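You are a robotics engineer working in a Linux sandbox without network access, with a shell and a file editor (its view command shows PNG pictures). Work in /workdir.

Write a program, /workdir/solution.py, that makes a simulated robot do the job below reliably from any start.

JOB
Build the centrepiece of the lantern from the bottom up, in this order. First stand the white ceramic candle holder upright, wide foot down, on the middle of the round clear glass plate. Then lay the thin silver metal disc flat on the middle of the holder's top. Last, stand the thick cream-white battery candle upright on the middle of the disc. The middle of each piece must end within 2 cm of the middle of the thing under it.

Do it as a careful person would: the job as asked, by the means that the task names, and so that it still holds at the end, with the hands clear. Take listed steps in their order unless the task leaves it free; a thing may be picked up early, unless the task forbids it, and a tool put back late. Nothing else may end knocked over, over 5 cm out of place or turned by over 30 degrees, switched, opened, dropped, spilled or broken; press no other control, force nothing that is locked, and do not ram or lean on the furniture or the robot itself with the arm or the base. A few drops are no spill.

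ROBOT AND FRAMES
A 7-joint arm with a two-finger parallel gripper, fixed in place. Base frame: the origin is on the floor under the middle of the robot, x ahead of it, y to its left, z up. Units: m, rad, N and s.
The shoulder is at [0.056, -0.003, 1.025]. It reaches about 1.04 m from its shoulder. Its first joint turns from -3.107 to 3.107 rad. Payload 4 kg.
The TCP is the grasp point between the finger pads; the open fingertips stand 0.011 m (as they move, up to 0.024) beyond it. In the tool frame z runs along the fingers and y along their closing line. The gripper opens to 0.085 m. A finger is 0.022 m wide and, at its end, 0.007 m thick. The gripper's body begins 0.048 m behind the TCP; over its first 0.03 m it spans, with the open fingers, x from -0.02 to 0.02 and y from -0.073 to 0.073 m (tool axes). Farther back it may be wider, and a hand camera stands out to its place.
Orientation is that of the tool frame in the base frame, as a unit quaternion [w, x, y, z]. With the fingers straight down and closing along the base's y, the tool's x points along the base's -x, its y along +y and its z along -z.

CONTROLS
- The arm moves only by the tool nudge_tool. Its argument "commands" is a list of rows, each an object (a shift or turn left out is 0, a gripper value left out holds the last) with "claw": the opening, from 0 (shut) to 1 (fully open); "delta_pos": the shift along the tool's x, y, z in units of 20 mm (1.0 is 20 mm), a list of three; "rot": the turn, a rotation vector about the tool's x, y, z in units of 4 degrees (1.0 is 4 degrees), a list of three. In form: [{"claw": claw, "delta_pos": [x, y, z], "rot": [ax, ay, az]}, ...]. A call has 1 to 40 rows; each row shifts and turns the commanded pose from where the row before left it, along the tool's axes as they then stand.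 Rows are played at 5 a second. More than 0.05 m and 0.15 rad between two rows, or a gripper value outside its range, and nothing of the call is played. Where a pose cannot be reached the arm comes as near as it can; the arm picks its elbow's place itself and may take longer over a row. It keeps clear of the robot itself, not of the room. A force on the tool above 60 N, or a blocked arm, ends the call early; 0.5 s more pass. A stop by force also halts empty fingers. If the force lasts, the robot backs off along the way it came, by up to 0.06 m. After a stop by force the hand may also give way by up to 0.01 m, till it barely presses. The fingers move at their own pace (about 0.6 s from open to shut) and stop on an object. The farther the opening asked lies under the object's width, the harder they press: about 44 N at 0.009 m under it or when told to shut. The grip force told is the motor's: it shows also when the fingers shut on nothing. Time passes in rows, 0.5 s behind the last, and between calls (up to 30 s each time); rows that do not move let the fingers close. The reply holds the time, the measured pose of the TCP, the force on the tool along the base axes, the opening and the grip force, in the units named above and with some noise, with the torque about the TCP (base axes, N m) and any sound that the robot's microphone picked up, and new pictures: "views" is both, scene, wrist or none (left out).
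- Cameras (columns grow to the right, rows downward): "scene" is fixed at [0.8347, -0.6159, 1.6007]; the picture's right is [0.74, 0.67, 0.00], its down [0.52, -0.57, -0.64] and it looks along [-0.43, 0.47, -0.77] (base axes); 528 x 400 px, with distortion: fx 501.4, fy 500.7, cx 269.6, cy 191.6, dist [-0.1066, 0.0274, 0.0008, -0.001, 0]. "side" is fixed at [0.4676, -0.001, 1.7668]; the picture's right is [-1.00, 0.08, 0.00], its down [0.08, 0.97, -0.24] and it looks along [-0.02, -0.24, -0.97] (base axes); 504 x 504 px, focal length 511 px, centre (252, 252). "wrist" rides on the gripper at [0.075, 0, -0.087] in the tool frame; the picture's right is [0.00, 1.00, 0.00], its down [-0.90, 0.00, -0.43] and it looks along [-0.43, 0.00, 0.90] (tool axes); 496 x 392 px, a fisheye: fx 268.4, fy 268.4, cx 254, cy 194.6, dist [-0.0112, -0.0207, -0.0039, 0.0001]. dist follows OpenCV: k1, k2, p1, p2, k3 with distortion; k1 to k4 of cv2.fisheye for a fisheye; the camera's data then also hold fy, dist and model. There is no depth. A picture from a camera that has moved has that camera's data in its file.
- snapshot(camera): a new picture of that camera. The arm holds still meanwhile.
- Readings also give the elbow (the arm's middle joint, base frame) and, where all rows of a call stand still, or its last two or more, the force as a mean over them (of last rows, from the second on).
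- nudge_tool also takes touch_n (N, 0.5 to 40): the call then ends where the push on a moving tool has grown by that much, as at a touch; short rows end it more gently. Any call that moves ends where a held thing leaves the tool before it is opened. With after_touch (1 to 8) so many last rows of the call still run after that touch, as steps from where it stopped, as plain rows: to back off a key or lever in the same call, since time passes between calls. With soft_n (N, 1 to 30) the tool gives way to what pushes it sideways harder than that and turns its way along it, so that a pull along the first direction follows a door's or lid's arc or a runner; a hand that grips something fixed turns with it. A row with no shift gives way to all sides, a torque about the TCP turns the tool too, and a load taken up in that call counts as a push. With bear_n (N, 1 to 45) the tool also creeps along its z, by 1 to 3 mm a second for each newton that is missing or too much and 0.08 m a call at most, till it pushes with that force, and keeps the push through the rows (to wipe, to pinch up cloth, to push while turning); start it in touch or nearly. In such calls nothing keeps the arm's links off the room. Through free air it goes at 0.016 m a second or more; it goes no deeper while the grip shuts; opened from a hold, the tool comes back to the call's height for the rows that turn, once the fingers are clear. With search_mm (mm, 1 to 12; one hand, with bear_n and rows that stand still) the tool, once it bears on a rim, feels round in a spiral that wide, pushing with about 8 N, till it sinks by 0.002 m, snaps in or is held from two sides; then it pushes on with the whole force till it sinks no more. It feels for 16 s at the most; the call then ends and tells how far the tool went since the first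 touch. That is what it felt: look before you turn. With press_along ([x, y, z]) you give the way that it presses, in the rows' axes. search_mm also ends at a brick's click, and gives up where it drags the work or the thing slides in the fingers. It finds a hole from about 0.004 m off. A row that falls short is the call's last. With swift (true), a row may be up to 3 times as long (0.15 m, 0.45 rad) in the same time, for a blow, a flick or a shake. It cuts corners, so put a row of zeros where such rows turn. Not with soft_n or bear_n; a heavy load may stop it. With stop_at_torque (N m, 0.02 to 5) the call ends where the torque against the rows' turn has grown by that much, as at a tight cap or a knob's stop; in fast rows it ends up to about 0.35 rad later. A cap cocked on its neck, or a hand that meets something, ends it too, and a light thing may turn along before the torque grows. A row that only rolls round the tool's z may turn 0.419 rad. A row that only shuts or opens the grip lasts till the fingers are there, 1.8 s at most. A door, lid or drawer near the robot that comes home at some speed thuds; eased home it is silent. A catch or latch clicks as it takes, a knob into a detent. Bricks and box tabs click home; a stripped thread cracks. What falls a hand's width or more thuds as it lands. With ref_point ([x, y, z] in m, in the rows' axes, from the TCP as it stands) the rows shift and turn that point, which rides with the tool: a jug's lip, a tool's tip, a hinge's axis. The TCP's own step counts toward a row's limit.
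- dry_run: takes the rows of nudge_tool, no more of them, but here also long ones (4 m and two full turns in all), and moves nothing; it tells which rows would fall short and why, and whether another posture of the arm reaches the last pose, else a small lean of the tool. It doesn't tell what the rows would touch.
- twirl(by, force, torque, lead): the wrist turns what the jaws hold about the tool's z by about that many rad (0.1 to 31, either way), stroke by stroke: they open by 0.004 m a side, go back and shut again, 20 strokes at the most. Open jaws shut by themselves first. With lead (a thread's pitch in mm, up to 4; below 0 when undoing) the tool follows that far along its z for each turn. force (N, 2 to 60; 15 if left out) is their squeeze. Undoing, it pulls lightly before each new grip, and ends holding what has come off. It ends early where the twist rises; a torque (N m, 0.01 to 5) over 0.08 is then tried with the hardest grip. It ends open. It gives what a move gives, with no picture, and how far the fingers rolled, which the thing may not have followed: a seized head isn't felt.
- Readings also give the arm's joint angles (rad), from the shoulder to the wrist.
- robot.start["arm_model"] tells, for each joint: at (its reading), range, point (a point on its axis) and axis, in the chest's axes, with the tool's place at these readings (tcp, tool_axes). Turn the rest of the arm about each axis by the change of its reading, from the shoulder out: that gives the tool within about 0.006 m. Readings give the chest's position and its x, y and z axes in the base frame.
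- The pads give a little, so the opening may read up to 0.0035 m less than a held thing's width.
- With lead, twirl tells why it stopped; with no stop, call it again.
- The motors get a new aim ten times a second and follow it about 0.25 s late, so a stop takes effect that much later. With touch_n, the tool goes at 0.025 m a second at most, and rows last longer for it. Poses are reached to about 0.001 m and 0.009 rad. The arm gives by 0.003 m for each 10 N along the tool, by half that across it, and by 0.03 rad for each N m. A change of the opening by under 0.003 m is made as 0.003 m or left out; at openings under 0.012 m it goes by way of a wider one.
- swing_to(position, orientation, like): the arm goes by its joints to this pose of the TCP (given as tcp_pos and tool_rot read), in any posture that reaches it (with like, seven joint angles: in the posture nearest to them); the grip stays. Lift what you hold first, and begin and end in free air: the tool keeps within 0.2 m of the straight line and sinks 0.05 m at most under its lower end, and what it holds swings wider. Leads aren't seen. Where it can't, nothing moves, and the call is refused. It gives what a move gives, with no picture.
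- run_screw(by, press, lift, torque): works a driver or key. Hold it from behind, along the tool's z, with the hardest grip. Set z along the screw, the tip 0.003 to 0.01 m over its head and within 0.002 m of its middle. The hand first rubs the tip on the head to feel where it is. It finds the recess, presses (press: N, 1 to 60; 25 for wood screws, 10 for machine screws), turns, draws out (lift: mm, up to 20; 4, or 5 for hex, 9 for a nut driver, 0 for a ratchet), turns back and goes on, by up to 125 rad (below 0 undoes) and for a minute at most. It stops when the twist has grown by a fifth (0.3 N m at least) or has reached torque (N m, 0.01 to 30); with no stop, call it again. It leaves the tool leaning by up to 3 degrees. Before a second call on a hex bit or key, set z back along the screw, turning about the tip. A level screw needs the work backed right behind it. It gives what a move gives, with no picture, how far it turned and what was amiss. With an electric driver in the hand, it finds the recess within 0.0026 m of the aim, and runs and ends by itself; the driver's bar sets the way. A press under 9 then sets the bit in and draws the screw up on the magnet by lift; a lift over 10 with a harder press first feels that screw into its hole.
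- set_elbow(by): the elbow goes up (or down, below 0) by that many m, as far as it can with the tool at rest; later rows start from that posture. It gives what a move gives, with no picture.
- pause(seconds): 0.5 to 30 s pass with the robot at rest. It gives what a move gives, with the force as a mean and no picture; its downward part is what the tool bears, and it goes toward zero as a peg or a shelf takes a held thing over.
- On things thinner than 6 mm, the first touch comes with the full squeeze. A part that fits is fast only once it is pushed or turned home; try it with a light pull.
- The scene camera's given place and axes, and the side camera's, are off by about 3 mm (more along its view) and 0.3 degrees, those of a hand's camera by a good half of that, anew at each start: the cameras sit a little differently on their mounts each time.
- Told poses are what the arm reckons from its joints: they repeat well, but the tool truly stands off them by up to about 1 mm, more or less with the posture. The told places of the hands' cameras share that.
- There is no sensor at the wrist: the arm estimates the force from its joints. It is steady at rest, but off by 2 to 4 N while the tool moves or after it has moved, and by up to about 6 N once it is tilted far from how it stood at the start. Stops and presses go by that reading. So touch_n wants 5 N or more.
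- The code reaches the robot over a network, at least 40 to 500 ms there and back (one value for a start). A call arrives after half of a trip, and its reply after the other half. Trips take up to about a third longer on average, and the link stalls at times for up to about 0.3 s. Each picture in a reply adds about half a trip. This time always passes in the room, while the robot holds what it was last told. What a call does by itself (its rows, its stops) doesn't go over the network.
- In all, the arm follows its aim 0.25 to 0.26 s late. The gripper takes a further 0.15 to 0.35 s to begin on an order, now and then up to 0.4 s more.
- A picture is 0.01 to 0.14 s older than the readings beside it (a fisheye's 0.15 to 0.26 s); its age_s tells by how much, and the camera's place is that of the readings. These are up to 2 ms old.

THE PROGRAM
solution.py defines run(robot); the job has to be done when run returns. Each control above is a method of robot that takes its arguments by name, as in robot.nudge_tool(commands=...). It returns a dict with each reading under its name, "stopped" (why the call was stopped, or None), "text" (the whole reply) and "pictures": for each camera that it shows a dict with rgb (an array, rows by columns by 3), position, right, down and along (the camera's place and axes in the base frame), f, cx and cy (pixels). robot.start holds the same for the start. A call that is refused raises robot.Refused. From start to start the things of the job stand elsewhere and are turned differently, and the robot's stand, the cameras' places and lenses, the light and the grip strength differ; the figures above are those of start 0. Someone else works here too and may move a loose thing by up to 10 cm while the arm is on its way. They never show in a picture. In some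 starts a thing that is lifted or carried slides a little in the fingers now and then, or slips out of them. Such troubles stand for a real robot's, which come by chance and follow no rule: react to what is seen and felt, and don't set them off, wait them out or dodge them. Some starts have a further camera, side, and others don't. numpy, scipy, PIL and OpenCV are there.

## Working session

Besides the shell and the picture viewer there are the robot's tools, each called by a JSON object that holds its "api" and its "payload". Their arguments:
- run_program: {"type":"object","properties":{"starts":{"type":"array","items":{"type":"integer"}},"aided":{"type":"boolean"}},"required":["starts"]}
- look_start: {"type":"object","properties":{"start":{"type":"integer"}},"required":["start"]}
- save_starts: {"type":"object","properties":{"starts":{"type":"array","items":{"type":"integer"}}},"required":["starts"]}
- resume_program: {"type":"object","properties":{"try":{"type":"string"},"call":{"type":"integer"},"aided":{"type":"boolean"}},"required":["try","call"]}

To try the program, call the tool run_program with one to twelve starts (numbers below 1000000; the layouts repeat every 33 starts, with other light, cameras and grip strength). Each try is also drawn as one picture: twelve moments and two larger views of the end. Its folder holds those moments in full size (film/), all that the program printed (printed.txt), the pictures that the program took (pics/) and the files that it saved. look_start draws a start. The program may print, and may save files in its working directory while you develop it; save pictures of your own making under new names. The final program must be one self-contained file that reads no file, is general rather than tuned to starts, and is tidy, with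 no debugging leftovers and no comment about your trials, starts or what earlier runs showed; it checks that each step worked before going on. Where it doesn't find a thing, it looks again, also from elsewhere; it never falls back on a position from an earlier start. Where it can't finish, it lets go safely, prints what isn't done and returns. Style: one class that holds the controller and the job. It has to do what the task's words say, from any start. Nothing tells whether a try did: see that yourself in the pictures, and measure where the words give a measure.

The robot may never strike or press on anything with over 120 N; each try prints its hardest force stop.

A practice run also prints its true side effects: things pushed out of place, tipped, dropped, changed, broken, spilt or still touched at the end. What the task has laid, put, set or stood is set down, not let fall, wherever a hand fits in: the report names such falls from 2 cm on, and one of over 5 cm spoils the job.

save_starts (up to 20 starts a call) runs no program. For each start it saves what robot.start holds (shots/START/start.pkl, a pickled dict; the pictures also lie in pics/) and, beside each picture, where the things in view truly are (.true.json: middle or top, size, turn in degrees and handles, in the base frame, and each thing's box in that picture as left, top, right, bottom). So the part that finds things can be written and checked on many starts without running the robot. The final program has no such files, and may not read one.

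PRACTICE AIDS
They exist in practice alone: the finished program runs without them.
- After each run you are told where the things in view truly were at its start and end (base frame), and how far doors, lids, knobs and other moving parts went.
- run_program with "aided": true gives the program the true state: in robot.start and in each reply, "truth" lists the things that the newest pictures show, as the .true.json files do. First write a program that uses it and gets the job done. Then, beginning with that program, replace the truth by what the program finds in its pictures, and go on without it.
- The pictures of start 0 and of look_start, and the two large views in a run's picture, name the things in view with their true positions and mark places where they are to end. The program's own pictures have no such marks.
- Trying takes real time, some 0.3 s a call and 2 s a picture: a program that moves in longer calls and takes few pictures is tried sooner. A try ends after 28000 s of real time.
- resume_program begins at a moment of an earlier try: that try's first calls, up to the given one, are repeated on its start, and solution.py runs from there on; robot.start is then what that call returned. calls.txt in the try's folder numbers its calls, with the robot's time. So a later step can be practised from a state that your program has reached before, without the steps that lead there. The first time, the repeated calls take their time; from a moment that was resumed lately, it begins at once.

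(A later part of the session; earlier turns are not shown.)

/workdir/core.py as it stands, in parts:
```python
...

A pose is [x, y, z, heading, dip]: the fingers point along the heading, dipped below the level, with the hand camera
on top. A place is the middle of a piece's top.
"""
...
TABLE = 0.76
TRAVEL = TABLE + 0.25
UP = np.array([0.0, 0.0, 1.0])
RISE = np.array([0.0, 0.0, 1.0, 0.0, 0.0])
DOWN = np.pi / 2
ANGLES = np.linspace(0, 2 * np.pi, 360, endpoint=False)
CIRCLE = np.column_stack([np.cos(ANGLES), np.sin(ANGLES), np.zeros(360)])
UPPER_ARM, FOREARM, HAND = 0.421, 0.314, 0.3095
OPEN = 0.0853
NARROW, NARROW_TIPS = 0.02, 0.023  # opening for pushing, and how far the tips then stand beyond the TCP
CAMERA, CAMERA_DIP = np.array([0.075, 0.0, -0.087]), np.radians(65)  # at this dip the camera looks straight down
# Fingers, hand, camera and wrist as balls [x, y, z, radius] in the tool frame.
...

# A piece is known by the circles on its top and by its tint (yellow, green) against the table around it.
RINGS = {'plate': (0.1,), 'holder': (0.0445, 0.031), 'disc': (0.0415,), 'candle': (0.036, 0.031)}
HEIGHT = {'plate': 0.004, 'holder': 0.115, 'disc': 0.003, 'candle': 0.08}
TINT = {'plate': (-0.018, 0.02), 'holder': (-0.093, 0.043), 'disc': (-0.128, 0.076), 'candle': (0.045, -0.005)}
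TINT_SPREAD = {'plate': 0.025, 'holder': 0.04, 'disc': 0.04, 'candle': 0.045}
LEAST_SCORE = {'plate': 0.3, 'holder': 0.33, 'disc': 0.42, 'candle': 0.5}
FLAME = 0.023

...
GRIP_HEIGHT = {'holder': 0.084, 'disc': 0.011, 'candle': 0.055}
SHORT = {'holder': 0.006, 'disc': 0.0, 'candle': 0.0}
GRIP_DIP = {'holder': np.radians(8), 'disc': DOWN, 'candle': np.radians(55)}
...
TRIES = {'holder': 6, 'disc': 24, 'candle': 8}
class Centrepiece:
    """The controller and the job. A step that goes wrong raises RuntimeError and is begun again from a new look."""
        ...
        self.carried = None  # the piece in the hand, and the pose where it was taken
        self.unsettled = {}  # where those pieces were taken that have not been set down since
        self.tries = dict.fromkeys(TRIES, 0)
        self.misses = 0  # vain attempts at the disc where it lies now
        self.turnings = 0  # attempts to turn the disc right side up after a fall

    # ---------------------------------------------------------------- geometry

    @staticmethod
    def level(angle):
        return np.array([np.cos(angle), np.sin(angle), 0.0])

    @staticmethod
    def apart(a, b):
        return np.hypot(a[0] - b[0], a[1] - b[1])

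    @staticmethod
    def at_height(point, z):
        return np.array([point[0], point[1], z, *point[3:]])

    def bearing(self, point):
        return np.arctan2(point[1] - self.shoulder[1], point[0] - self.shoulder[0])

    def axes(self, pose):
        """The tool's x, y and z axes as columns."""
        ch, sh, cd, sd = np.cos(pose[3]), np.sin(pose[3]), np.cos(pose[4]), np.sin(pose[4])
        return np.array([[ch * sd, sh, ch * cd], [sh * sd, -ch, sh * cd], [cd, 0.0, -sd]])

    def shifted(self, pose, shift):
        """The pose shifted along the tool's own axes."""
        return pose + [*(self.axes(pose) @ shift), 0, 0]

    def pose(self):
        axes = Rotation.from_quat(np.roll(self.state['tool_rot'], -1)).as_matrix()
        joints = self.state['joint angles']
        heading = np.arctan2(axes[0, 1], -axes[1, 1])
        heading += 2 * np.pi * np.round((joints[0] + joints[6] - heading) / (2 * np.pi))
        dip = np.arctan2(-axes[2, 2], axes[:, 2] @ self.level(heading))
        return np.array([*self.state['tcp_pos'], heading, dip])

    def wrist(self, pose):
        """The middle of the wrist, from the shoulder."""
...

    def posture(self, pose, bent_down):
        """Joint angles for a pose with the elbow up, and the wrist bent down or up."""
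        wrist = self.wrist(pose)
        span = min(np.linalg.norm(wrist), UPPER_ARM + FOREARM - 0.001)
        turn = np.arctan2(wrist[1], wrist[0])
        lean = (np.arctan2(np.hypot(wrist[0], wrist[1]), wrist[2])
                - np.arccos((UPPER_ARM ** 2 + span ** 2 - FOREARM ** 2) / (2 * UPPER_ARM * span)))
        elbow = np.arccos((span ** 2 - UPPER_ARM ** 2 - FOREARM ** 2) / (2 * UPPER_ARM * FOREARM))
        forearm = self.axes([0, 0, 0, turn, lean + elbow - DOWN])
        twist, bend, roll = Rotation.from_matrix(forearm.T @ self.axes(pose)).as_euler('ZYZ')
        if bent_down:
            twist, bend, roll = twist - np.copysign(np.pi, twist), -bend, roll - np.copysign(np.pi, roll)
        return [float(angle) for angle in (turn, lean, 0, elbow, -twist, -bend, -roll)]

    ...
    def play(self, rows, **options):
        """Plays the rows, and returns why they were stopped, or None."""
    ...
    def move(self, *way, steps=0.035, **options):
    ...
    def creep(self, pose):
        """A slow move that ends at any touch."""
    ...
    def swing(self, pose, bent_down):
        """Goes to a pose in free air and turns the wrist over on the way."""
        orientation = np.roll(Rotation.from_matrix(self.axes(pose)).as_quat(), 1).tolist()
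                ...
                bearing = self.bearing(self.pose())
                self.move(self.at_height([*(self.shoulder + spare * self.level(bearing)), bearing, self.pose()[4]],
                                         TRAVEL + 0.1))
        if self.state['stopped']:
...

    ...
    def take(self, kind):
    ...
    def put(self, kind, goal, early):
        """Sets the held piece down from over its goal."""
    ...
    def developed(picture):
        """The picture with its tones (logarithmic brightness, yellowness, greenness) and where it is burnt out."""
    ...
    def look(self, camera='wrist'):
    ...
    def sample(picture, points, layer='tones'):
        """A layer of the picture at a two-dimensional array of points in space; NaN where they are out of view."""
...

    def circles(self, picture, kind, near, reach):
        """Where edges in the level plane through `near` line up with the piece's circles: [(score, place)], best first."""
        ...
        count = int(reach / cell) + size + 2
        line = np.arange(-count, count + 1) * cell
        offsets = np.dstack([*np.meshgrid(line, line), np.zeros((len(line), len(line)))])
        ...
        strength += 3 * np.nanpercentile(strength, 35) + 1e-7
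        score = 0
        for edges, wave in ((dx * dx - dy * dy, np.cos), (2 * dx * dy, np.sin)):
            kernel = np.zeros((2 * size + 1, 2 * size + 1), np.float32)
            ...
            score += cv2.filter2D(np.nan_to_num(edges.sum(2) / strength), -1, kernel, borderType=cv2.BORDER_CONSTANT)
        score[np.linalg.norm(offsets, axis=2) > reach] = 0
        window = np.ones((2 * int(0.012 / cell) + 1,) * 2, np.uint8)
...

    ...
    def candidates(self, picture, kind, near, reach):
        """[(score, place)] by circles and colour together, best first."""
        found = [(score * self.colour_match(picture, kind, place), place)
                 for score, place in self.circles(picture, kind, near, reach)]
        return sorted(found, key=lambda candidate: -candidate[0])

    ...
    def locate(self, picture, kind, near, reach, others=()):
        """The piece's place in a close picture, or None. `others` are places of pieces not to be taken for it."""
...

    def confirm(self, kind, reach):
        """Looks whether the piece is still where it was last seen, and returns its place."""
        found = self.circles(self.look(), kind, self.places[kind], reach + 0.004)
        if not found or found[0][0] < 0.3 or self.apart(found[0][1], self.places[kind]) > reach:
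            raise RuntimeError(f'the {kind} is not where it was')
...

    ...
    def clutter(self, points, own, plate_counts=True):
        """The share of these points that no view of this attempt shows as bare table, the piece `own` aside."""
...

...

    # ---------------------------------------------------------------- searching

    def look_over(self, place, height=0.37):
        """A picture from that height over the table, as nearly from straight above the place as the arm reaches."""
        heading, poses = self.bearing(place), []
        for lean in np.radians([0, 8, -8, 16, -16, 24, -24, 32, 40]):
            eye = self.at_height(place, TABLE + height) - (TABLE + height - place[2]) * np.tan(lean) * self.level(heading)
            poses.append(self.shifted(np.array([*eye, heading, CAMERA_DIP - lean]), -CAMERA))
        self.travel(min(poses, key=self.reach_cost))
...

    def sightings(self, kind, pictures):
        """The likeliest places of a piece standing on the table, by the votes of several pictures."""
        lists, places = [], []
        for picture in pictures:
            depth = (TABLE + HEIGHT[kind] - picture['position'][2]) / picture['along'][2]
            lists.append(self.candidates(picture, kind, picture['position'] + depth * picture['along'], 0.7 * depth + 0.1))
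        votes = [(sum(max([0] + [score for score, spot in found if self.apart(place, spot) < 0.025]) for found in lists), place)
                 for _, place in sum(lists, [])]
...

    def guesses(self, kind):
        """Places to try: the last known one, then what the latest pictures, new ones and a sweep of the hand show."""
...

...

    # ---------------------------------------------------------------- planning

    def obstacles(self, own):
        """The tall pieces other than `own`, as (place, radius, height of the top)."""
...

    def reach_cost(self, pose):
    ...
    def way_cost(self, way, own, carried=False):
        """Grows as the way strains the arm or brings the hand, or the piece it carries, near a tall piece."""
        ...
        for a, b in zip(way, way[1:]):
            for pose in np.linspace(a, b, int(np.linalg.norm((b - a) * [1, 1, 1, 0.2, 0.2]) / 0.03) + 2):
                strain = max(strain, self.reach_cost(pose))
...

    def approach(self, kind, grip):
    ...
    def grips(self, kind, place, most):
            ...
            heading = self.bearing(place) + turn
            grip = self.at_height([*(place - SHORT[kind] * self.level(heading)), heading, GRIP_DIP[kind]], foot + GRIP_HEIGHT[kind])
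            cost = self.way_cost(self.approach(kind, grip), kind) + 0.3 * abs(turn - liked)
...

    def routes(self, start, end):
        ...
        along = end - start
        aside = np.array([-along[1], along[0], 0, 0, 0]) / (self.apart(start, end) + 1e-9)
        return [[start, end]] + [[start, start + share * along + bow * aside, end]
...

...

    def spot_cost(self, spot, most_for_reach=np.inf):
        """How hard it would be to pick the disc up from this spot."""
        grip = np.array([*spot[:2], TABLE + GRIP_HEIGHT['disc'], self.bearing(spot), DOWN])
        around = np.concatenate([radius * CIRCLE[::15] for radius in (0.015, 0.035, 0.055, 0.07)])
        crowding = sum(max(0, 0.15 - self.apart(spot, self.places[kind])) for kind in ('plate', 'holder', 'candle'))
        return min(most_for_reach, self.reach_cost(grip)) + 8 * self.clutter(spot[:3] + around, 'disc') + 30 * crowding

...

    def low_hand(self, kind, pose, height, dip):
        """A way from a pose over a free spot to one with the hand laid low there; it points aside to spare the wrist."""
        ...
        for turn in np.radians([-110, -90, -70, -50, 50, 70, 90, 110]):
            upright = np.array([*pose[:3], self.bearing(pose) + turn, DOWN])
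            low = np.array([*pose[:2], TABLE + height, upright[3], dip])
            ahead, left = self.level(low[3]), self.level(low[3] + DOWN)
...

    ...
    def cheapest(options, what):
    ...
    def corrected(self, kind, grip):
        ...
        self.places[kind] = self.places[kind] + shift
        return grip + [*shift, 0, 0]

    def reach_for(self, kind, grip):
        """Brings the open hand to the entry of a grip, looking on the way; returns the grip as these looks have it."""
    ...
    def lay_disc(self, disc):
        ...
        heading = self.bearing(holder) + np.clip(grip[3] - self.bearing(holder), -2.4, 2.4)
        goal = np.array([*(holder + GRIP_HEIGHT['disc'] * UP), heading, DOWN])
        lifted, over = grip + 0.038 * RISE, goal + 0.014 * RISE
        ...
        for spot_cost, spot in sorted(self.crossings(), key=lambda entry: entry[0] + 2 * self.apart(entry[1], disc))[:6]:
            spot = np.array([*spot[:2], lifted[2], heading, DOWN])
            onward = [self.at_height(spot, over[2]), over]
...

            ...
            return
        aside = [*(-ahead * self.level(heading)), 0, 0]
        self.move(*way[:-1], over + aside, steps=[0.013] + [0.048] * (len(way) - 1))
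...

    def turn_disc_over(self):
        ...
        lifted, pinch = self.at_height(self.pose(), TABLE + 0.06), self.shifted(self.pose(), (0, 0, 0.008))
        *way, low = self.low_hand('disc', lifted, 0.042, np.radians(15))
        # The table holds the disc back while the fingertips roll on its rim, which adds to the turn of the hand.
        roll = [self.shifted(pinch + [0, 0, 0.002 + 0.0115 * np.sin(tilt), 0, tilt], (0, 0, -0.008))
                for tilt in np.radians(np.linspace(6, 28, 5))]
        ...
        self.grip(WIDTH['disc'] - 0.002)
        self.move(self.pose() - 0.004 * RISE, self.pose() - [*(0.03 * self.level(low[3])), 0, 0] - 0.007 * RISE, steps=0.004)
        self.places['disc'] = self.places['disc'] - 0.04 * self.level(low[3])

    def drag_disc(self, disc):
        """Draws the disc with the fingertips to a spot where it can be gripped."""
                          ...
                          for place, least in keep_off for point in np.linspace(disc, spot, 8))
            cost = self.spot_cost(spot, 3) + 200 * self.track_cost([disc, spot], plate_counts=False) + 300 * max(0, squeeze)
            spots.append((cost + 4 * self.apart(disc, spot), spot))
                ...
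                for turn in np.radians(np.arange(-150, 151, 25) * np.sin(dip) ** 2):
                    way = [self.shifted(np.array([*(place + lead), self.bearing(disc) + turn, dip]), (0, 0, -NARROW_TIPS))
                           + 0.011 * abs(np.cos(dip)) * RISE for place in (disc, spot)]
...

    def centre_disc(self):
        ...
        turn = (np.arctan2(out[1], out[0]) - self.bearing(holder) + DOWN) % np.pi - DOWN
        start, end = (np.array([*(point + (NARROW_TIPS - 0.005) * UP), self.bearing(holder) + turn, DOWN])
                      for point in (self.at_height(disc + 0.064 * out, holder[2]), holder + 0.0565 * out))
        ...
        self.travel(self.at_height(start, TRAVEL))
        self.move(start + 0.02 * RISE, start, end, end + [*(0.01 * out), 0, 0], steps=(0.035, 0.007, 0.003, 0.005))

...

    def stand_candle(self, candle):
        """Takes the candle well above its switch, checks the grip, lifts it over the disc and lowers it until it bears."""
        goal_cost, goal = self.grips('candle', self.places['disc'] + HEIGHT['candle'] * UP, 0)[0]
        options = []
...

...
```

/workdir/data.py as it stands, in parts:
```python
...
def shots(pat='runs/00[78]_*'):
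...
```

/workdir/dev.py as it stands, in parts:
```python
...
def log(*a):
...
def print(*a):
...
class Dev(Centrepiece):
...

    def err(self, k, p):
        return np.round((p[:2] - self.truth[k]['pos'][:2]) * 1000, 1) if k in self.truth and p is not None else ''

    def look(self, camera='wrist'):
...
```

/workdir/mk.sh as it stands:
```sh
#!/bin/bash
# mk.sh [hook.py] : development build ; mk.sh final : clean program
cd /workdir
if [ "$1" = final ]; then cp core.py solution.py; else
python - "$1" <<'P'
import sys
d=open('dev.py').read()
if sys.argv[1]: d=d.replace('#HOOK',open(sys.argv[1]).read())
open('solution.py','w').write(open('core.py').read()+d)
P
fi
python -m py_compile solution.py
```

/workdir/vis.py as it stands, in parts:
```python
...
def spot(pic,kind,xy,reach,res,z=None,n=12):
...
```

View /workdir/v/a.png

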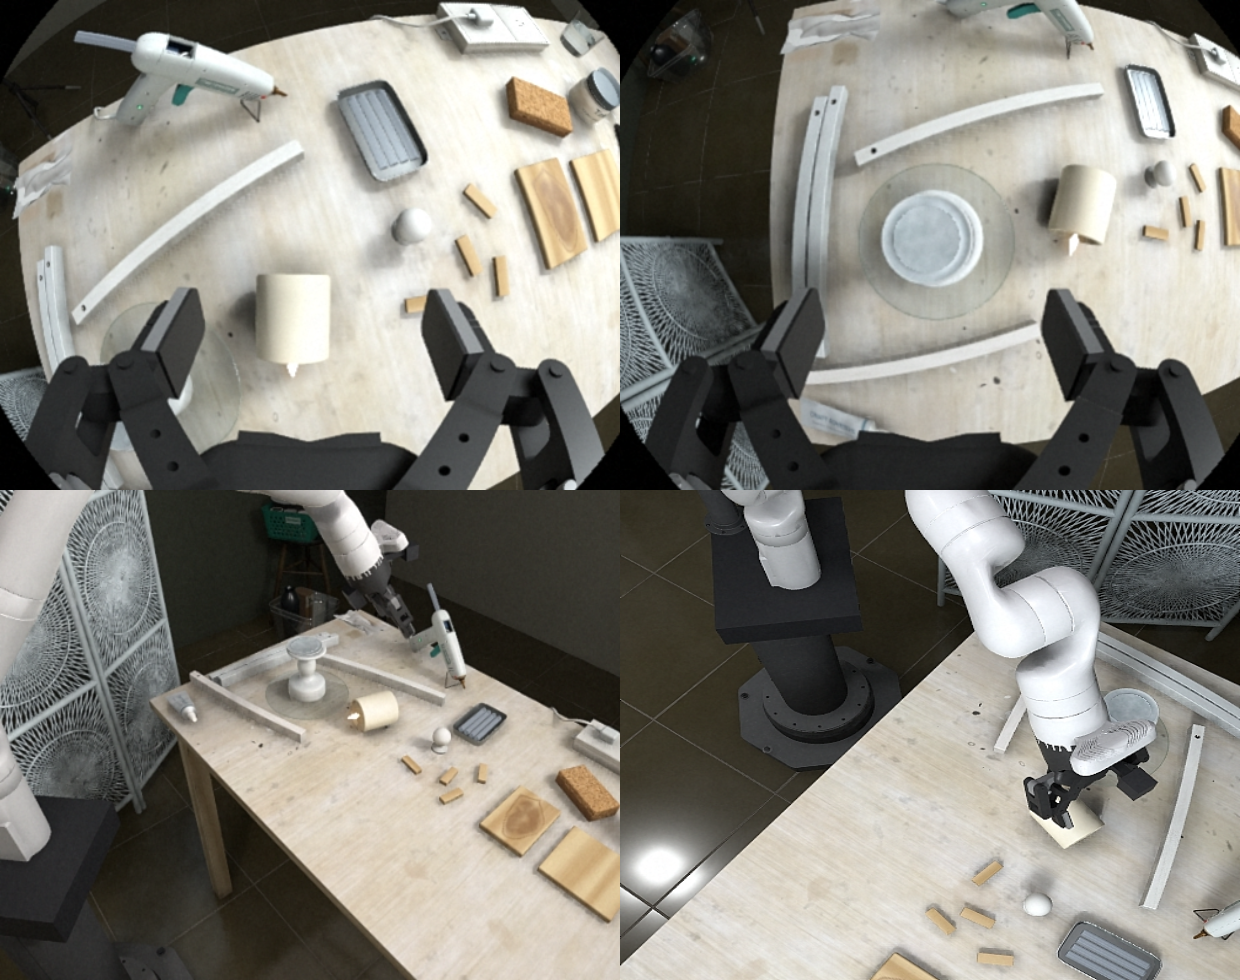

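```bash
cd /workdir && cp core.py core_v3.py && python - <<'P'
import re
s=open('core.py').read()
def rep(a,b,n=1):
    global s
    assert s.count(a)>=1,(a)
    if n: assert s.count(a)==n,(a,s.count(a))
    s=s.replace(a,b)
rep('''A pose is [x, y, z, heading, dip]: the fingers point along the heading, dipped below the level, with the hand camera
on top. A place is the middle of a piece's top.''','''A pose is [x, y, z, heading, dip, lean]: the fingers point along the heading, dipped below the level, with the hand
camera on top; the lean tilts all that about the heading. A place is the middle of a piece's top.''')
rep("RISE = np.array([0.0, 0.0, 1.0, 0.0, 0.0])","RISE = np.array([0.0, 0.0, 1.0, 0.0, 0.0, 0.0])")
rep('''    def bearing(self, point):''','''    @staticmethod
    def hand(point, heading=0.0, dip=0.0, lean=0.0):
        """A pose; without the angles, a shift that can be added to one."""
        return np.array([*point[:3], heading, dip, lean])

    def bearing(self, point):''')
rep('''        ch, sh, cd, sd = np.cos(pose[3]), np.sin(pose[3]), np.cos(pose[4]), np.sin(pose[4])
        return np.array([[ch * sd, sh, ch * cd], [sh * sd, -ch, sh * cd], [cd, 0.0, -sd]])
''','''        (ch, cd, cl), (sh, sd, sl) = np.cos(pose[3:]), np.sin(pose[3:])
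        return (np.array([[ch, -sh * cl, sh * sl], [sh, ch * cl, -ch * sl], [0.0, sl, cl]])
                @ np.array([[sd, 0.0, cd], [0.0, -1.0, 0.0], [cd, 0.0, -sd]]))
''')
rep("return pose + [*(self.axes(pose) @ shift), 0, 0]","return pose + self.hand(self.axes(pose) @ shift)")
rep('''        dip = np.arctan2(-axes[2, 2], axes[:, 2] @ self.level(heading))
        return np.array([*self.state['tcp_pos'], heading, dip])
''','''        x, _, z = self.level(heading) @ axes
        return self.hand(self.state['tcp_pos'], heading, np.arctan2(x, z), -np.arcsin(axes[2, 1]))
''')
rep('''        lean = (np.arctan2(np.hypot(wrist[0], wrist[1]), wrist[2])
                - np.arccos(''','''        tilt = (np.arctan2(np.hypot(wrist[0], wrist[1]), wrist[2])
                - np.arccos(''')
rep("forearm = self.axes([0, 0, 0, turn, lean + elbow - DOWN])","forearm = self.axes(self.hand(wrist, turn, tilt + elbow - DOWN))")
rep("(turn, lean, 0, elbow,","(turn, tilt, 0, elbow,")
rep('''                self.move(self.at_height([*(self.shoulder + spare * self.level(bearing)), bearing, self.pose()[4]],
                                         TRAVEL + 0.1))''','''                spot = self.at_height(self.shoulder + spare * self.level(bearing), TRAVEL + 0.1)
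                self.move(self.hand(spot, bearing, self.pose()[4]))''')
rep('''        for lean in np.radians([0, 8, -8, 16, -16, 24, -24, 32, 40]):
            eye = self.at_height(place, TABLE + height) - (TABLE + height - place[2]) * np.tan(lean) * self.level(heading)
            poses.append(self.shifted(np.array([*eye, heading, CAMERA_DIP - lean]), -CAMERA))''','''        for slant in np.radians([0, 8, -8, 16, -16, 24, -24, 32, 40]):
            eye = self.at_height(place, TABLE + height) - (TABLE + height - place[2]) * np.tan(slant) * self.level(heading)
            poses.append(self.shifted(self.hand(eye, heading, CAMERA_DIP - slant), -CAMERA))''')
rep("(b - a) * [1, 1, 1, 0.2, 0.2]","(b - a) * [1, 1, 1, 0.2, 0.2, 0.2]")
rep("grip = self.at_height([*(place - SHORT[kind] * self.level(heading)), heading, GRIP_DIP[kind]], foot + GRIP_HEIGHT[kind])",
    "point = self.at_height(place - SHORT[kind] * self.level(heading), foot + GRIP_HEIGHT[kind])\n            grip = self.hand(point, heading, GRIP_DIP[kind])")
rep("aside = np.array([-along[1], along[0], 0, 0, 0]) /","aside = self.hand(np.cross(UP, along[:3])) /")
rep("grip = np.array([*spot[:2], TABLE + GRIP_HEIGHT['disc'], self.bearing(spot), DOWN])","grip = self.hand(self.at_height(spot, TABLE + GRIP_HEIGHT['disc']), self.bearing(spot), DOWN)")
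rep("upright = np.array([*pose[:3], self.bearing(pose) + turn, DOWN])","upright = self.hand(pose, self.bearing(pose) + turn, DOWN)")
rep("low = np.array([*pose[:2], TABLE + height, upright[3], dip])","low = self.hand(self.at_height(pose, TABLE + height), upright[3], dip)")
rep("return grip + [*shift, 0, 0]","return grip + self.hand(shift)")
rep("goal = np.array([*(holder + GRIP_HEIGHT['disc'] * UP), heading, DOWN])","goal = self.hand(holder + GRIP_HEIGHT['disc'] * UP, heading, DOWN)")
rep("spot = np.array([*spot[:2], lifted[2], heading, DOWN])","spot = self.hand(self.at_height(spot, lifted[2]), heading, DOWN)")
rep("aside = [*(-ahead * self.level(heading)), 0, 0]","aside = self.hand(-ahead * self.level(heading))")
rep("self.shifted(pinch + [0, 0, 0.002 + 0.0115 * np.sin(tilt), 0, tilt], (0, 0, -0.008))","self.shifted(pinch + self.hand((0.002 + 0.0115 * np.sin(tilt)) * UP, dip=tilt), (0, 0, -0.008))")
rep("self.pose() - [*(0.03 * self.level(low[3])), 0, 0] - 0.007 * RISE","self.pose() - self.hand(0.03 * self.level(low[3]) + 0.007 * UP)")
rep("self.shifted(np.array([*(place + lead), self.bearing(disc) + turn, dip]), (0, 0, -NARROW_TIPS))","self.shifted(self.hand(place + lead, self.bearing(disc) + turn, dip), (0, 0, -NARROW_TIPS))")
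rep("start, end = (np.array([*(point + (NARROW_TIPS - 0.005) * UP), self.bearing(holder) + turn, DOWN])","start, end = (self.hand(point + (NARROW_TIPS - 0.005) * UP, self.bearing(holder) + turn, DOWN)")
rep("end + [*(0.01 * out), 0, 0]","end + self.hand(0.01 * out)")
open('core.py','w').write(s)
P
grep -n ", 0, 0\]\|np.array(\[\*" core.py; python - <<'P'
import pickle,sys
sys.path.insert(0,'/workdir')
st=pickle.load(open('/workdir/shots/0/start.pkl','rb'))
am=st['arm_model']; print(am['range'])
import core,numpy as np
from scipy.spatial.transform import Rotation
class R: start=st
j=core.Centrepiece(R)
print(j.pose())
p=j.hand([.5,0,1],.3,1.7,.25)
j.state=dict(tool_rot=np.roll(Rotation.from_matrix(j.axes(p)).as_quat(),1),tcp_pos=p[:3]); j.state['joint angles']=j.posture(p,True); print(j.pose(), j.state['joint angles'], j.axes(p))
P
```

```text
88:        return np.array([*point[:3], heading, dip, lean])
[[-3.05433, 3.05433], [-2.19911, 2.19911], [-3.05433, 3.05433], [0.03491, 2.53073], [-3.05433, 3.05433], [-2.04204, 2.04204], [-3.05433, 3.05433]]
[ 0.3203     -0.3303      1.0115     -3.14359265  1.57079633 -0.        ]
[0.5  0.   1.   0.3  1.7  0.25] [-0.12099031664304069, 0.5085366608738873, 0.0, 1.3701152524298859, -0.17272376336934014, 1.4871647922206392, 0.47113504913680293] [[ 0.93795339  0.2863332  -0.19559331]
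 [ 0.32350991 -0.92563739  0.19630782]
 [-0.12483903 -0.24740396 -0.96083635]]
```

```bash
cd /workdir && python - <<'P'
s=open('core.py').read()
def rep(a,b,n=1):
    global s
    assert s.count(a)>=1,(a)
    if n: assert s.count(a)==n,(a,s.count(a))
    s=s.replace(a,b)
rep('''# A piece is known by the circles on its top and by its tint (yellow, green) against the table around it.
RINGS = {'plate': (0.1,), 'holder': (0.0445, 0.031), 'disc': (0.0415,), 'candle': (0.036, 0.031)}
HEIGHT = {'plate': 0.004, 'holder': 0.115, 'disc': 0.003, 'candle': 0.08}
TINT = {'plate': (-0.018, 0.02), 'holder': (-0.093, 0.043), 'disc': (-0.128, 0.076), 'candle': (0.045, -0.005)}
TINT_SPREAD = {'plate': 0.025, 'holder': 0.04, 'disc': 0.04, 'candle': 0.045}
LEAST_SCORE = {'plate': 0.3, 'holder': 0.33, 'disc': 0.42, 'candle': 0.5}
''','''# A piece is known by the circles on its top and by its tint (yellow, green) against the table around it. The candle
# has a second shape, 'lying', which is known by its outline; its place is then the middle of its axis.
RINGS = {'plate': (0.1,), 'holder': (0.0445, 0.031), 'disc': (0.0415,), 'candle': (0.036, 0.031), 'lying': (0.036,)}
HEIGHT = {'plate': 0.004, 'holder': 0.115, 'disc': 0.003, 'candle': 0.08, 'lying': 0.036}
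TINT = {'plate': (-0.018, 0.02), 'holder': (-0.093, 0.043), 'disc': (-0.128, 0.076), 'candle': (0.045, -0.005),
        'lying': (0.07, -0.005)}
TINT_SPREAD = {'plate': 0.025, 'holder': 0.04, 'disc': 0.04, 'candle': 0.045, 'lying': 0.06}
LEAST_SCORE = {'plate': 0.3, 'holder': 0.33, 'disc': 0.42, 'candle': 0.5, 'lying': 0.45}
''')
a=s.index("    def circles(self"); b=s.index("        line = np.arange(-count")
s=s[:a]+'''    def lying_outline(self, eye, direction):
        """The outline of a candle lying at the origin, cast from the eye onto the level plane: points and edge angles."""
        ring = RINGS['lying'][0] * CIRCLE[::10, :2] @ [self.level(direction + DOWN), UP]
        ends = np.concatenate([ring + side * HEIGHT['candle'] * self.level(direction) for side in (-0.5, 0.5)])
        hull = cv2.convexHull(np.float32(eye + (ends - eye) * eye[2] / (eye[2] - ends[:, 2:]))[:, :2].copy())[:, 0]
        hull = np.append(hull, hull[0]).reshape(-1, 2) @ [1, 1j]
        run = np.append(0, np.cumsum(np.abs(np.diff(hull))))
        points = np.interp(np.linspace(0, run[-1], 361), run, hull)
        return np.column_stack([points.real, points.imag])[1:], np.angle(np.diff(points)) + DOWN

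    def matches(self, picture, kind, near, reach, directions=ANGLES[:180:10]):
        """Where edges in the level plane through `near` line up with those of a piece: [(score, place)], best first."""
        if kind == 'lying':
            outlines = [self.lying_outline(picture['position'] - near, direction) for direction in directions]
        else:
            outlines = [(np.concatenate([radius * CIRCLE[:, :2] for radius in RINGS[kind]]), np.tile(ANGLES, len(RINGS[kind])))]
        cell = max(0.0008, 1.1 * np.linalg.norm(near - picture['position']) / picture['f'])
        size = int(max(np.abs(points).max() for points, _ in outlines) / cell) + 2
        count = int(reach / cell) + size + 2
'''+s[b:]
a=s.index("        score = 0\n        for edges, wave"); b=s.index("        score[np.linalg.norm(offsets")
s=s[:a]+'''        scores = np.zeros((len(outlines), *strength.shape), np.float32)
        for edges, wave in ((dx * dx - dy * dy, np.cos), (2 * dx * dy, np.sin)):
            edges = np.nan_to_num(edges.sum(2) / strength)
            for score, (points, angles) in zip(scores, outlines):
                kernel = np.zeros((2 * size + 1, 2 * size + 1), np.float32)
                columns, rows = np.round(points.T / cell).astype(int) + size
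                np.add.at(kernel, (rows, columns), wave(2 * angles) / len(angles))
                score += cv2.filter2D(edges, -1, kernel, borderType=cv2.BORDER_CONSTANT)
        score = scores.max(axis=0)
'''+s[b:]
s=s.replace("self.circles(","self.matches(")
rep('''    # ---------------------------------------------------------------- searching
''','''    def flame_direction(self, picture, place):
        """Which way the lying candle's top points: along its outline, to the end where the flame stands out."""
        votes = []
        for direction in ANGLES[:180:3]:
            for score, middle in self.matches(picture, 'lying', place, 0.01, [direction])[:1]:
                for end in (direction, direction + np.pi):
                    strips = [[middle + ahead * self.level(end) + aside * self.level(end + DOWN) for aside in (-0.014, 0, 0.014)]
                              for ahead in np.linspace(0.047, 0.056, 6)]
                    left, flame, right = np.mean(self.sample(picture, np.array(strips)), axis=0)
                    votes.append((score, np.nan_to_num((flame - left) @ (flame - right)), end))
        best = max(score for score, _, _ in votes)
        end = max((vote for vote in votes if vote[0] > 0.75 * best), key=lambda vote: vote[1])[2]
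        return max(vote for vote in votes if np.cos(vote[2] - end) > 0.9)[2]

    # ---------------------------------------------------------------- searching
''')
open('core.py','w').write(s)
d=open('dev.py').read().replace('self.circles(','self.matches(')
open('dev.py','w').write(d)
P
cat > t13.py <<'P'
import pickle,sys,time,numpy as np,core
from core import *
np.set_printoptions(precision=3,suppress=True)
j=core.Centrepiece.__new__(core.Centrepiece)
sh=pickle.load(open('runs/024_start206/shots.pkl','rb'))
t=sh[23]['truth']['candle']['pos']
for i in (22,23,24,28,30,31):
    p=j.developed(sh[i]['pic']); t0=time.time()
    near=j.at_height(t+[.03,.03,0],TABLE+.036)
    c=j.candidates(p,'lying',near,.2)
    print(i,[(round(float(s),2),np.round((q-t)[:2]*1e3)) for s,q in c[:3]],time.time()-t0, np.degrees(j.flame_direction(p,c[0][1])),time.time()-t0)
P
python t13.py
```

```text
22 [(0.45, array([ 10., -10.])), (0.33, array([  6., 151.])), (0.29, array([202., -56.]))] 0.19237637519836426 117.0 0.47256898880004883
23 [(0.56, array([ 8., -9.])), (0.3, array([200., 125.])), (0.23, array([-64.,  51.]))] 0.24885010719299316 117.0 0.6024320125579834
24 [(0.4, array([-19., -25.])), (0.36, array([ 1., -8.])), (0.25, array([-2., 62.]))] 0.11271047592163086 177.0 0.364368200302124
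28 [(0.42, array([  8., -11.])), (0.3, array([ -93., -102.])), (0.28, array([195., 138.]))] 0.2404334545135498 117.0 0.6064214706420898
30 [(0.4, array([ 7., -9.])), (0.31, array([  5., 145.])), (0.27, array([202., -62.]))] 0.15777015686035156 117.0 0.41150879859924316
31 [(0.3, array([ 41., -45.])), (0.28, array([ 43., -65.])), (0.23, array([218., -37.]))] 0.22501730918884277 189.0 0.5489974021911621
```

```bash
cd /workdir && python - <<'P'
s=open('core.py').read()
def rep(a,b,n=1):
    global s
    assert s.count(a)>=1,(a)
    if n: assert s.count(a)==n,(a,s.count(a))
    s=s.replace(a,b)
rep('''    def confirm(self, kind, reach):
        """Looks whether the piece is still where it was last seen, and returns its place."""
        found = self.matches(self.look(), kind, self.places[kind], reach + 0.004)
''','''    def shape(self, kind):
        return 'lying' if kind == 'candle' and self.places[kind][2] < TABLE + 0.05 else kind

    def confirm(self, kind, reach):
        """Looks whether the piece is still where it was last seen, and returns its place."""
        found = self.matches(self.look(), self.shape(kind), self.places[kind], reach + 0.004)
''')
a=s.index("    def guesses(self, kind):"); b=s.index("    # ---------------------------------------------------------------- planning")
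s=s[:a]+'''    def guesses(self, kind, shapes):
        """Places to try: the last known one, then what the latest pictures, new ones and a sweep of the hand show."""
        if kind in self.places:
            yield self.at_height(self.places[kind], TABLE + HEIGHT[kind])
        else:
            yield from self.sightings(shapes, self.pictures.values())[:2]
        yield from self.sightings(shapes, [self.look(camera) for camera in self.pictures])
        last_bearing = self.bearing(self.places['plate']) if 'plate' in self.places else self.first_bearing / 4
        for bearing in np.linspace(last_bearing, self.first_bearing, 3):
            for distance in (0.7, 0.5):
                spot = self.at_height(self.shoulder + distance * self.level(bearing), TABLE)
                yield from self.sightings(shapes, [self.look_over(spot, 0.45)])

    def find(self, kind, height=0.37):
        """The place of a piece that is on the table or the plate, measured from above it."""
        others = [place for place, _, _ in self.obstacles(kind) if kind == 'disc']
        shapes = (kind, 'lying') if kind == 'candle' and self.tries[kind] > 1 else (kind,)
        for place in self.guesses(kind, shapes):
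            for _ in range(4):
                picture = self.look_over(place, height)
                found = (self.locate(picture, shape, self.at_height(place, TABLE + HEIGHT[shape]), 0.2, others) for shape in shapes)
                seen = next((spot for spot in found if spot is not None), None)
                if seen is None:
                    break
                if self.apart(seen, place) < 0.025:
                    self.places[kind] = seen
                    return seen
                place = seen
        raise LookupError(f'the {kind} is nowhere to be seen')

'''+s[b:]
rep('''    def sightings(self, kind, pictures):
        """The likeliest places of a piece standing on the table, by the votes of several pictures."""
        lists, places = [], []
        for picture in pictures:
            depth = (TABLE + HEIGHT[kind] - picture['position'][2]) / picture['along'][2]
            lists.append(self.candidates(picture, kind, picture['position'] + depth * picture['along'], 0.7 * depth + 0.1))
''','''    def sightings(self, shapes, pictures):
        """The likeliest places of a piece on the table, by the votes of several pictures."""
        lists, places = [], []
        for picture in pictures:
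            for shape in shapes:
                depth = (TABLE + HEIGHT[shape] - picture['position'][2]) / picture['along'][2]
                lists.append(self.candidates(picture, shape, picture['position'] + depth * picture['along'], 0.7 * depth + 0.1))
''')
a=s.index("    def low_hand(self"); b=s.index("    @staticmethod\n    def cheapest")
s=s[:a]+'''    def low_hands(self, kind, start, spot, dip):
        """[(cost, way)] to lay the hand low at a spot, turning at the start's height; it points aside to spare the wrist."""
        options = []
        for turn in np.radians([-110, -90, -70, -50, 50, 70, 90, 110]):
            upright = self.hand(self.at_height(spot, start[2]), self.bearing(spot) + turn, DOWN)
            low = self.hand(spot, upright[3], dip)
            ahead, left = self.level(low[3]), self.level(low[3] + DOWN)
            under = np.array([spot + x * ahead + y * left for x in np.linspace(-0.24, 0.04, 15) for y in np.linspace(-0.07, 0.07, 9)])
            way = [upright, self.at_height(low, start[2]), low]
            cost = self.way_cost([start] + way + [self.shifted(low, (0, 0, -0.09))], kind, carried=True)
            options.append((cost + 8 * self.clutter(under, kind) + 0.1 * abs(upright[3] - start[3]), way))
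        return options

'''+s[b:]
rep('''        *way, low = self.low_hand('disc', lifted, 0.042, np.radians(15))
''','''        (*way, low), = self.cheapest(self.low_hands('disc', lifted, self.at_height(lifted[:3], TABLE + 0.042), LOW_DIP), 'turn the disc')
''')
rep("OPEN = 0.0853\n","OPEN = 0.0853\nLOW_DIP = np.radians(15)  # of a hand that works from the side, close to the table\n")
rep('''    def stand_candle(self, candle):
        """Takes the candle well above its switch, checks the grip, lifts it over the disc and lowers it until it bears."""
''','''    def raise_candle(self, candle):
        """Takes the lying candle from above, flame ahead, and lays the hand low at a free spot, which stands it up."""
        direction = self.flame_direction(self.look_over(candle, 0.25), candle)
        turn = (direction - self.bearing(candle) + np.pi) % (2 * np.pi) - np.pi
        heading, options = self.bearing(candle) + np.clip(turn, -2.95, 2.95), []
        for dip in np.radians([105, 95, 85, 78]):
            for lean in np.radians(np.arange(-32, 33, 8)):
                grip = self.shifted(self.hand(candle + 0.01 * self.level(direction), heading, dip, lean), (0, 0, -0.004))
                options.append((self.way_cost(self.approach('candle', grip), 'candle') + abs(lean) - 2 * dip, grip))
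        grip, = self.cheapest(options, 'grip the lying candle')
        lifted, options = grip + 0.05 * RISE, []
        spots = [self.at_height(self.shoulder + distance * self.level(self.bearing(candle) + angle), TABLE + 0.048)
                 for distance in (0.48, 0.54, 0.6, 0.66) for angle in np.arange(-0.6, 0.61, 0.1)]
        for cost, spot in sorted(((self.spot_cost(spot, 'candle') + 3 * self.apart(spot, candle), spot) for spot in spots),
                                 key=lambda entry: entry[0])[:5]:
            options += [(cost + more, way) for more, way in self.low_hands('candle', lifted, spot, LOW_DIP)]
        (*way, low), = self.cheapest(options, 'stand the candle up')
        self.creep(self.reach_for('candle', grip))
        self.take('candle')
        self.move(lifted, *way, steps=0.02)
        self.put('candle', low, early=0.03)
        self.places['candle'] = self.at_height(low[:3], TABLE + HEIGHT['candle'])

    def stand_candle(self, candle):
        """Takes the candle well above its switch, checks the grip, lifts it over the disc and lowers it until it bears."""
        if self.shape('candle') == 'lying':
            self.raise_candle(candle)
            return
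''')
rep('''    def spot_cost(self, spot, most_for_reach=np.inf):
        """How hard it would be to pick the disc up from this spot."""
''','''    def spot_cost(self, spot, own='disc', most_for_reach=np.inf):
        """How hard it would be to pick a piece up from this spot."""
''')
rep('''for kind in ('plate', 'holder', 'candle'))
        return min(most_for_reach, self.reach_cost(grip)) + 8 * self.clutter(spot[:3] + around, 'disc') + 30 * crowding''',
'''for kind in ('plate', 'holder', 'candle') if kind != own)
        return min(most_for_reach, self.reach_cost(grip)) + 8 * self.clutter(spot[:3] + around, own) + 30 * crowding''')
rep("self.spot_cost(spot, 3)","self.spot_cost(spot, most_for_reach=3)")
open('core.py','w').write(s)
d=open('dev.py').read().replace("f = self.matches(self.pictures['wrist'], kind,","f = self.matches(self.pictures['wrist'], self.shape(kind),")
d=d.replace("""    def drag_disc(self""","""    def raise_candle(self, c):
        print('raise'); super().raise_candle(c)

    def flame_direction(self, p, c):
        r = super().flame_direction(p, c); log('   flame', round(np.degrees(r)), self.truth.get('candle')); return r

    def drag_disc(self""")
d=d.replace("""        if k in self.truth""","""        if k in self.truth""")
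d=d.replace("    def err(self, k, p):\n","    def err(self, k, p):\n        k = 'candle' if k == 'lying' else k\n")
open('dev.py','w').write(d)
P
cat > h_cdrop.py <<'P'
TRIES['candle'] = 14
class Exp(Dev):
    drops = [0.1, 0.45, 0.25, 0.0]
    def move(self, *way, **o):
        if self.carried and self.carried[0] == 'candle' and len(way) == 2 and way[-1][2] > .95 and self.drops:
            d = self.drops.pop(0)
            end = way[0] + d * (way[1] - way[0])
            rows = self.rows([way[0], way[1]], 0.045)
            up = len(self.rows([way[0]], 0.045))
            k = up + int(round(d * (len(rows) - up))) - 2
            for r in rows[k:]: r['claw'] = 1.0
            self.opening = OPEN
            self.play(rows); print(f'DROP {d}'); self.carried = None
            raise RuntimeError('dropped')
        return super().move(*way, **o)
JOB = Exp
P
./mk.sh h_cdrop.py; sed -i 's/self.circles(/self.matches(/g; s/\.circles(/.matches(/g' t7.py t4.py t11.py t12.py
```

```text
(no output)
```

{"api": "run_program", "payload": {"starts": [200,202,205,207], "aided": true}}

```text
start 200: the program ran to its end; ended at 284 s after 181 calls; force stops 0; side effects: led candle tipped; led candle was dropped, not set down; picture: runs/025_start200/film.png
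truly, at the start (base frame, m): candle holder middle [0.108, -0.481, 0.818], turned -113.0 degrees; round glass plate top [0.475, -0.446, 0.764], turned -45.0 degrees; metal disc middle [0.004, -0.605, 0.762], turned -164.0 degrees; battery candle middle [0.328, -0.634, 0.811], turned 156.0 degrees; metal disc top [0.004, -0.605, 0.763], turned -164.0 degrees; wooden slat middle [0.403, -0.304, 0.773], turned 56.0 degrees; adhesive tube cap middle [0.342, -0.205, 0.779], turned -54.0 degrees; craft adhesive tube middle [0.393, -0.168, 0.771], turned -54.0 degrees; round glass plate middle [0.475, -0.446, 0.762], turned -45.0 degrees; wooden slat middle [0.601, -0.368, 0.773], turned -50.0 degrees; wooden slat middle [0.607, -0.342, 0.773], turned -50.0 degrees; wooden slat middle [0.521, -0.598, 0.773], turned 51.0 degrees; small wooden block middle [0.248, -0.679, 0.765], turned 35.0 degrees
truly, at the end (base frame, m): candle holder middle [0.475, -0.448, 0.822], turned -85.0 degrees; round glass plate top [0.475, -0.446, 0.764], turned -45.0 degrees; metal disc middle [0.478, -0.448, 0.882], turned -165.0 degrees; battery candle middle [0.365, -0.749, 0.798], turned -166.0 degrees; metal disc top [0.478, -0.448, 0.883], turned -165.0 degrees; round glass plate middle [0.475, -0.446, 0.762], turned -45.0 degrees; wooden slat middle [0.403, -0.304, 0.773], turned 56.0 degrees; wooden slat middle [0.601, -0.368, 0.773], turned -50.0 degrees; wooden slat middle [0.607, -0.342, 0.773], turned -50.0 degrees; wooden slat middle [0.521, -0.598, 0.773], turned 51.0 degrees; adhesive tube cap middle [0.342, -0.205, 0.779], turned -54.0 degrees; craft adhesive tube middle [0.393, -0.168, 0.771], turned -54.0 degrees; loaded glue stick middle [0.638, -0.751, 0.918], slid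 to 0.0 (shut 0.0, open 0.134); hot glue gun middle [0.603, -0.771, 0.792], turned 29.0 degrees; small wooden block middle [0.248, -0.679, 0.765], turned 35.0 degrees
truly, parts that move: loaded glue stick slides from 0 (shut) to 134 (open) mm: 0 at the start, 0 to 0 on the way, 0 at the end; glue gun trigger turns from 0 (shut) to 20 (open) degrees: -0 at the start, -0 to -0 on the way, -0 at the end
Trouble with the disc: the disc is not where it was
DROP 0.1
Trouble with the candle: dropped
raise
Trouble with the candle: there is no clear way to stand the candle up
raise
Trouble with the candle: there is no clear way to stand the candle up
raise
Trouble with the candle: there is no clear way to stand the candle up
raise
Trouble with the candle: there is no clear way to stand the candle up
raise
Trouble with the candle: there is no clear way to stand the candle up
raise
Trouble with the candle: there is no clear way to stand the candle up
raise
Trouble with the candle: there is no clear way to stand the candle up
raise
Trouble with the candle: there is no clear way to stand the candle up
raise
Trouble with the candle: there is no clear way to stand the candle up
raise
Trouble with the candle: there is no clear way to stand the candle up
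raise
Trouble with the candle: there is no clear way to stand the candle up
raise
Trouble with the candle: there is no clear way to stand the candle up
raise
Trouble with the candle: there is no clear way to stand the candle up
left ['candle'] t 284

start 202: the program ran to its end; ended at 395 s after 201 calls; force stops 0; side effects: led candle was dropped, not set down; picture: runs/025_start202/film.png
truly, at the start (base frame, m): candle holder middle [0.034, -0.481, 0.818], turned 77.0 degrees; round glass plate top [0.369, -0.482, 0.764], turned -45.0 degrees; metal disc middle [-0.002, -0.617, 0.762], turned -116.0 degrees; battery candle middle [0.211, -0.644, 0.811], turned 18.0 degrees; metal disc top [-0.002, -0.617, 0.763], turned -116.0 degrees
truly, at the end (base frame, m): candle holder middle [0.373, -0.481, 0.822], turned 97.0 degrees; round glass plate top [0.369, -0.482, 0.764], turned -45.0 degrees; metal disc middle [0.375, -0.478, 0.882], turned -116.0 degrees; battery candle middle [0.374, -0.479, 0.935], turned 176.0 degrees; metal disc top [0.375, -0.478, 0.883], turned -116.0 degrees; round glass plate middle [0.369, -0.482, 0.762], turned -45.0 degrees; wooden slat middle [0.297, -0.34, 0.773], turned 56.0 degrees; wooden slat middle [0.495, -0.403, 0.773], turned -50.0 degrees; wooden slat middle [0.501, -0.378, 0.773], turned -50.0 degrees; wooden slat middle [0.415, -0.633, 0.773], turned 51.0 degrees; adhesive tube cap middle [0.236, -0.24, 0.779], turned -54.0 degrees; craft adhesive tube middle [0.287, -0.203, 0.771], turned -54.0 degrees; loaded glue stick middle [0.532, -0.787, 0.918], slid to 0.0 (shut 0.0, open 0.134); hot glue gun middle [0.497, -0.806, 0.792], turned 29.0 degrees
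truly, parts that move: battery candle button slides from 0 (shut) to 3 (open) mm: -0 at the start, -0 to -0 on the way, -0 at the end; loaded glue stick slides from 0 (shut) to 134 (open) mm: 0 at the start, 0 to 0 on the way, 0 at the end; glue gun trigger turns from 0 (shut) to 20 (open) degrees: -0 at the start, -0 to -0 on the way, -0 at the end
Trouble with the holder: the holder is not where it was
DROP 0.1
Trouble with the candle: dropped
DROP 0.45
Trouble with the candle: dropped
raise
DROP 0.25
Trouble with the candle: dropped
raise
DROP 0.0
Trouble with the candle: dropped
raise
left [] t 395

start 205: the program ran to its end; ended at 403 s after 184 calls; force stops 0; side effects: led candle tipped; led candle was dropped, not set down; picture: runs/025_start205/film.png
truly, at the start (base frame, m): candle holder middle [0.387, -0.429, 0.818], turned 12.0 degrees; round glass plate top [0.651, -0.03, 0.764], turned 0.0 degrees; metal disc middle [0.538, -0.429, 0.762], turned 108.0 degrees; battery candle middle [0.69, -0.258, 0.811], turned 47.0 degrees; metal disc top [0.538, -0.429, 0.763], turned 108.0 degrees
truly, at the end (base frame, m): candle holder middle [0.652, -0.03, 0.822], turned 62.0 degrees; round glass plate top [0.651, -0.03, 0.764], turned 0.0 degrees; metal disc middle [0.652, -0.034, 0.882], turned 108.0 degrees; battery candle middle [0.639, -0.194, 0.796], turned -25.0 degrees; metal disc top [0.652, -0.034, 0.883], turned 108.0 degrees; round glass plate middle [0.651, -0.03, 0.762], turned 0.0 degrees; wooden slat middle [0.5, 0.019, 0.773], turned 101.0 degrees; wooden slat middle [0.685, 0.115, 0.773], turned -5.0 degrees; wooden slat middle [0.671, 0.137, 0.773], turned -5.0 degrees; wooden slat middle [0.791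, -0.105, 0.773], turned 96.0 degrees; adhesive tube cap middle [0.387, 0.047, 0.779], turned -9.0 degrees; craft adhesive tube middle [0.396, 0.109, 0.771], turned -9.0 degrees; loaded glue stick middle [0.983, -0.13, 0.918], slid to 0.0 (shut 0.0, open 0.134); hot glue gun middle [0.971, -0.169, 0.792], turned 74.0 degrees; small wooden block middle [0.655, -0.355, 0.765], turned 80.0 degrees
truly, parts that move: loaded glue stick slides from 0 (shut) to 134 (open) mm: 0 at the start, 0 to 0 on the way, 0 at the end; battery candle button slides from 0 (shut) to 3 (open) mm: -0 at the start, -0 to -0 on the way, -0 at the end; glue gun trigger turns from 0 (shut) to 20 (open) degrees: -0 at the start, -0 to -0 on the way, -0 at the end
Trouble with the holder: the holder is not where it was
Trouble with the disc: stopped in row 16: the held thing left the tool; the commanded pose
DROP 0.1
Trouble with the candle: dropped
raise
Trouble with the candle: there is no clear way to stand the candle up
raise
Trouble with the candle: there is no clear way to stand the candle up
raise
Trouble with the candle: there is no clear way to stand the candle up
raise
Trouble with the candle: there is no clear way to stand the candle up
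raise
Trouble with the candle: there is no clear way to stand the candle up
raise
Trouble with the candle: there is no clear way to stand the candle up
raise
Trouble with the candle: there is no clear way to stand the candle up
raise
Trouble with the candle: there is no clear way to stand the candle up
raise
Trouble with the candle: there is no clear way to stand the candle up
raise
Trouble with the candle: there is no clear way to stand the candle up
raise
Trouble with the candle: there is no clear way to stand the candle up
raise
Trouble with the candle: there is no clear way to stand the candle up
raise
Trouble with the candle: there is no clear way to stand the candle up
left ['candle'] t 403

start 207: the program ran to its end; ended at 364 s after 179 calls; force stops 0; side effects: led candle was dropped, not set down; picture: runs/025_start207/film.png
truly, at the start (base frame, m): candle holder middle [0.427, -0.471, 0.818], turned -179.0 degrees; round glass plate top [0.601, -0.03, 0.764], turned 0.0 degrees; metal disc middle [0.351, -0.24, 0.762], turned -80.0 degrees; battery candle middle [0.643, -0.265, 0.811], turned -47.0 degrees; metal disc top [0.351, -0.24, 0.763], turned -80.0 degrees; wooden slat middle [0.45, 0.019, 0.773], turned 101.0 degrees; round glass plate middle [0.601, -0.03, 0.762], turned 0.0 degrees; wooden slat middle [0.635, 0.115, 0.773], turned -5.0 degrees; adhesive tube cap middle [0.337, 0.047, 0.779], turned -9.0 degrees; wooden slat middle [0.621, 0.137, 0.773], turned -5.0 degrees; craft adhesive tube middle [0.346, 0.109, 0.771], turned -9.0 degrees; wooden slat middle [0.741, -0.105, 0.773], turned 96.0 degrees; small wooden block middle [0.605, -0.355, 0.765], turned 80.0 degrees; wooden finial middle [0.69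, -0.36, 0.785], turned 0.0 degrees
truly, at the end (base frame, m): candle holder middle [0.605, -0.03, 0.822], turned -140.0 degrees; round glass plate top [0.601, -0.03, 0.764], turned 0.0 degrees; metal disc middle [0.609, -0.027, 0.882], turned -41.0 degrees; battery candle middle [0.61, -0.025, 0.935], turned -81.0 degrees; metal disc top [0.609, -0.027, 0.883], turned -41.0 degrees; round glass plate middle [0.601, -0.03, 0.762], turned 0.0 degrees; wooden slat middle [0.45, 0.019, 0.773], turned 101.0 degrees; wooden slat middle [0.635, 0.115, 0.773], turned -5.0 degrees; wooden slat middle [0.621, 0.137, 0.773], turned -5.0 degrees; wooden slat middle [0.741, -0.105, 0.773], turned 96.0 degrees; adhesive tube cap middle [0.337, 0.047, 0.779], turned -9.0 degrees; craft adhesive tube middle [0.346, 0.109, 0.771], turned -9.0 degrees; loaded glue stick middle [0.933, -0.13, 0.918], slid to 0.0 (shut 0.0, open 0.134); hot glue gun middle [0.921, -0.169, 0.792], turned 74.0 degrees
truly, parts that move: loaded glue stick slides from 0 (shut) to 134 (open) mm: 0 at the start, 0 to 0 on the way, 0 at the end; glue gun trigger turns from 0 (shut) to 20 (open) degrees: -0 at the start, -0 to -0 on the way, -0 at the end; battery candle button slides from 0 (shut) to 3 (open) mm: -0 at the start, -0 to -0 on the way, -0 at the end
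DROP 0.1
Trouble with the candle: dropped
raise
DROP 0.45
Trouble with the candle: dropped
DROP 0.25
Trouble with the candle: dropped
raise
DROP 0.0
Trouble with the candle: dropped
left [] t 364
```

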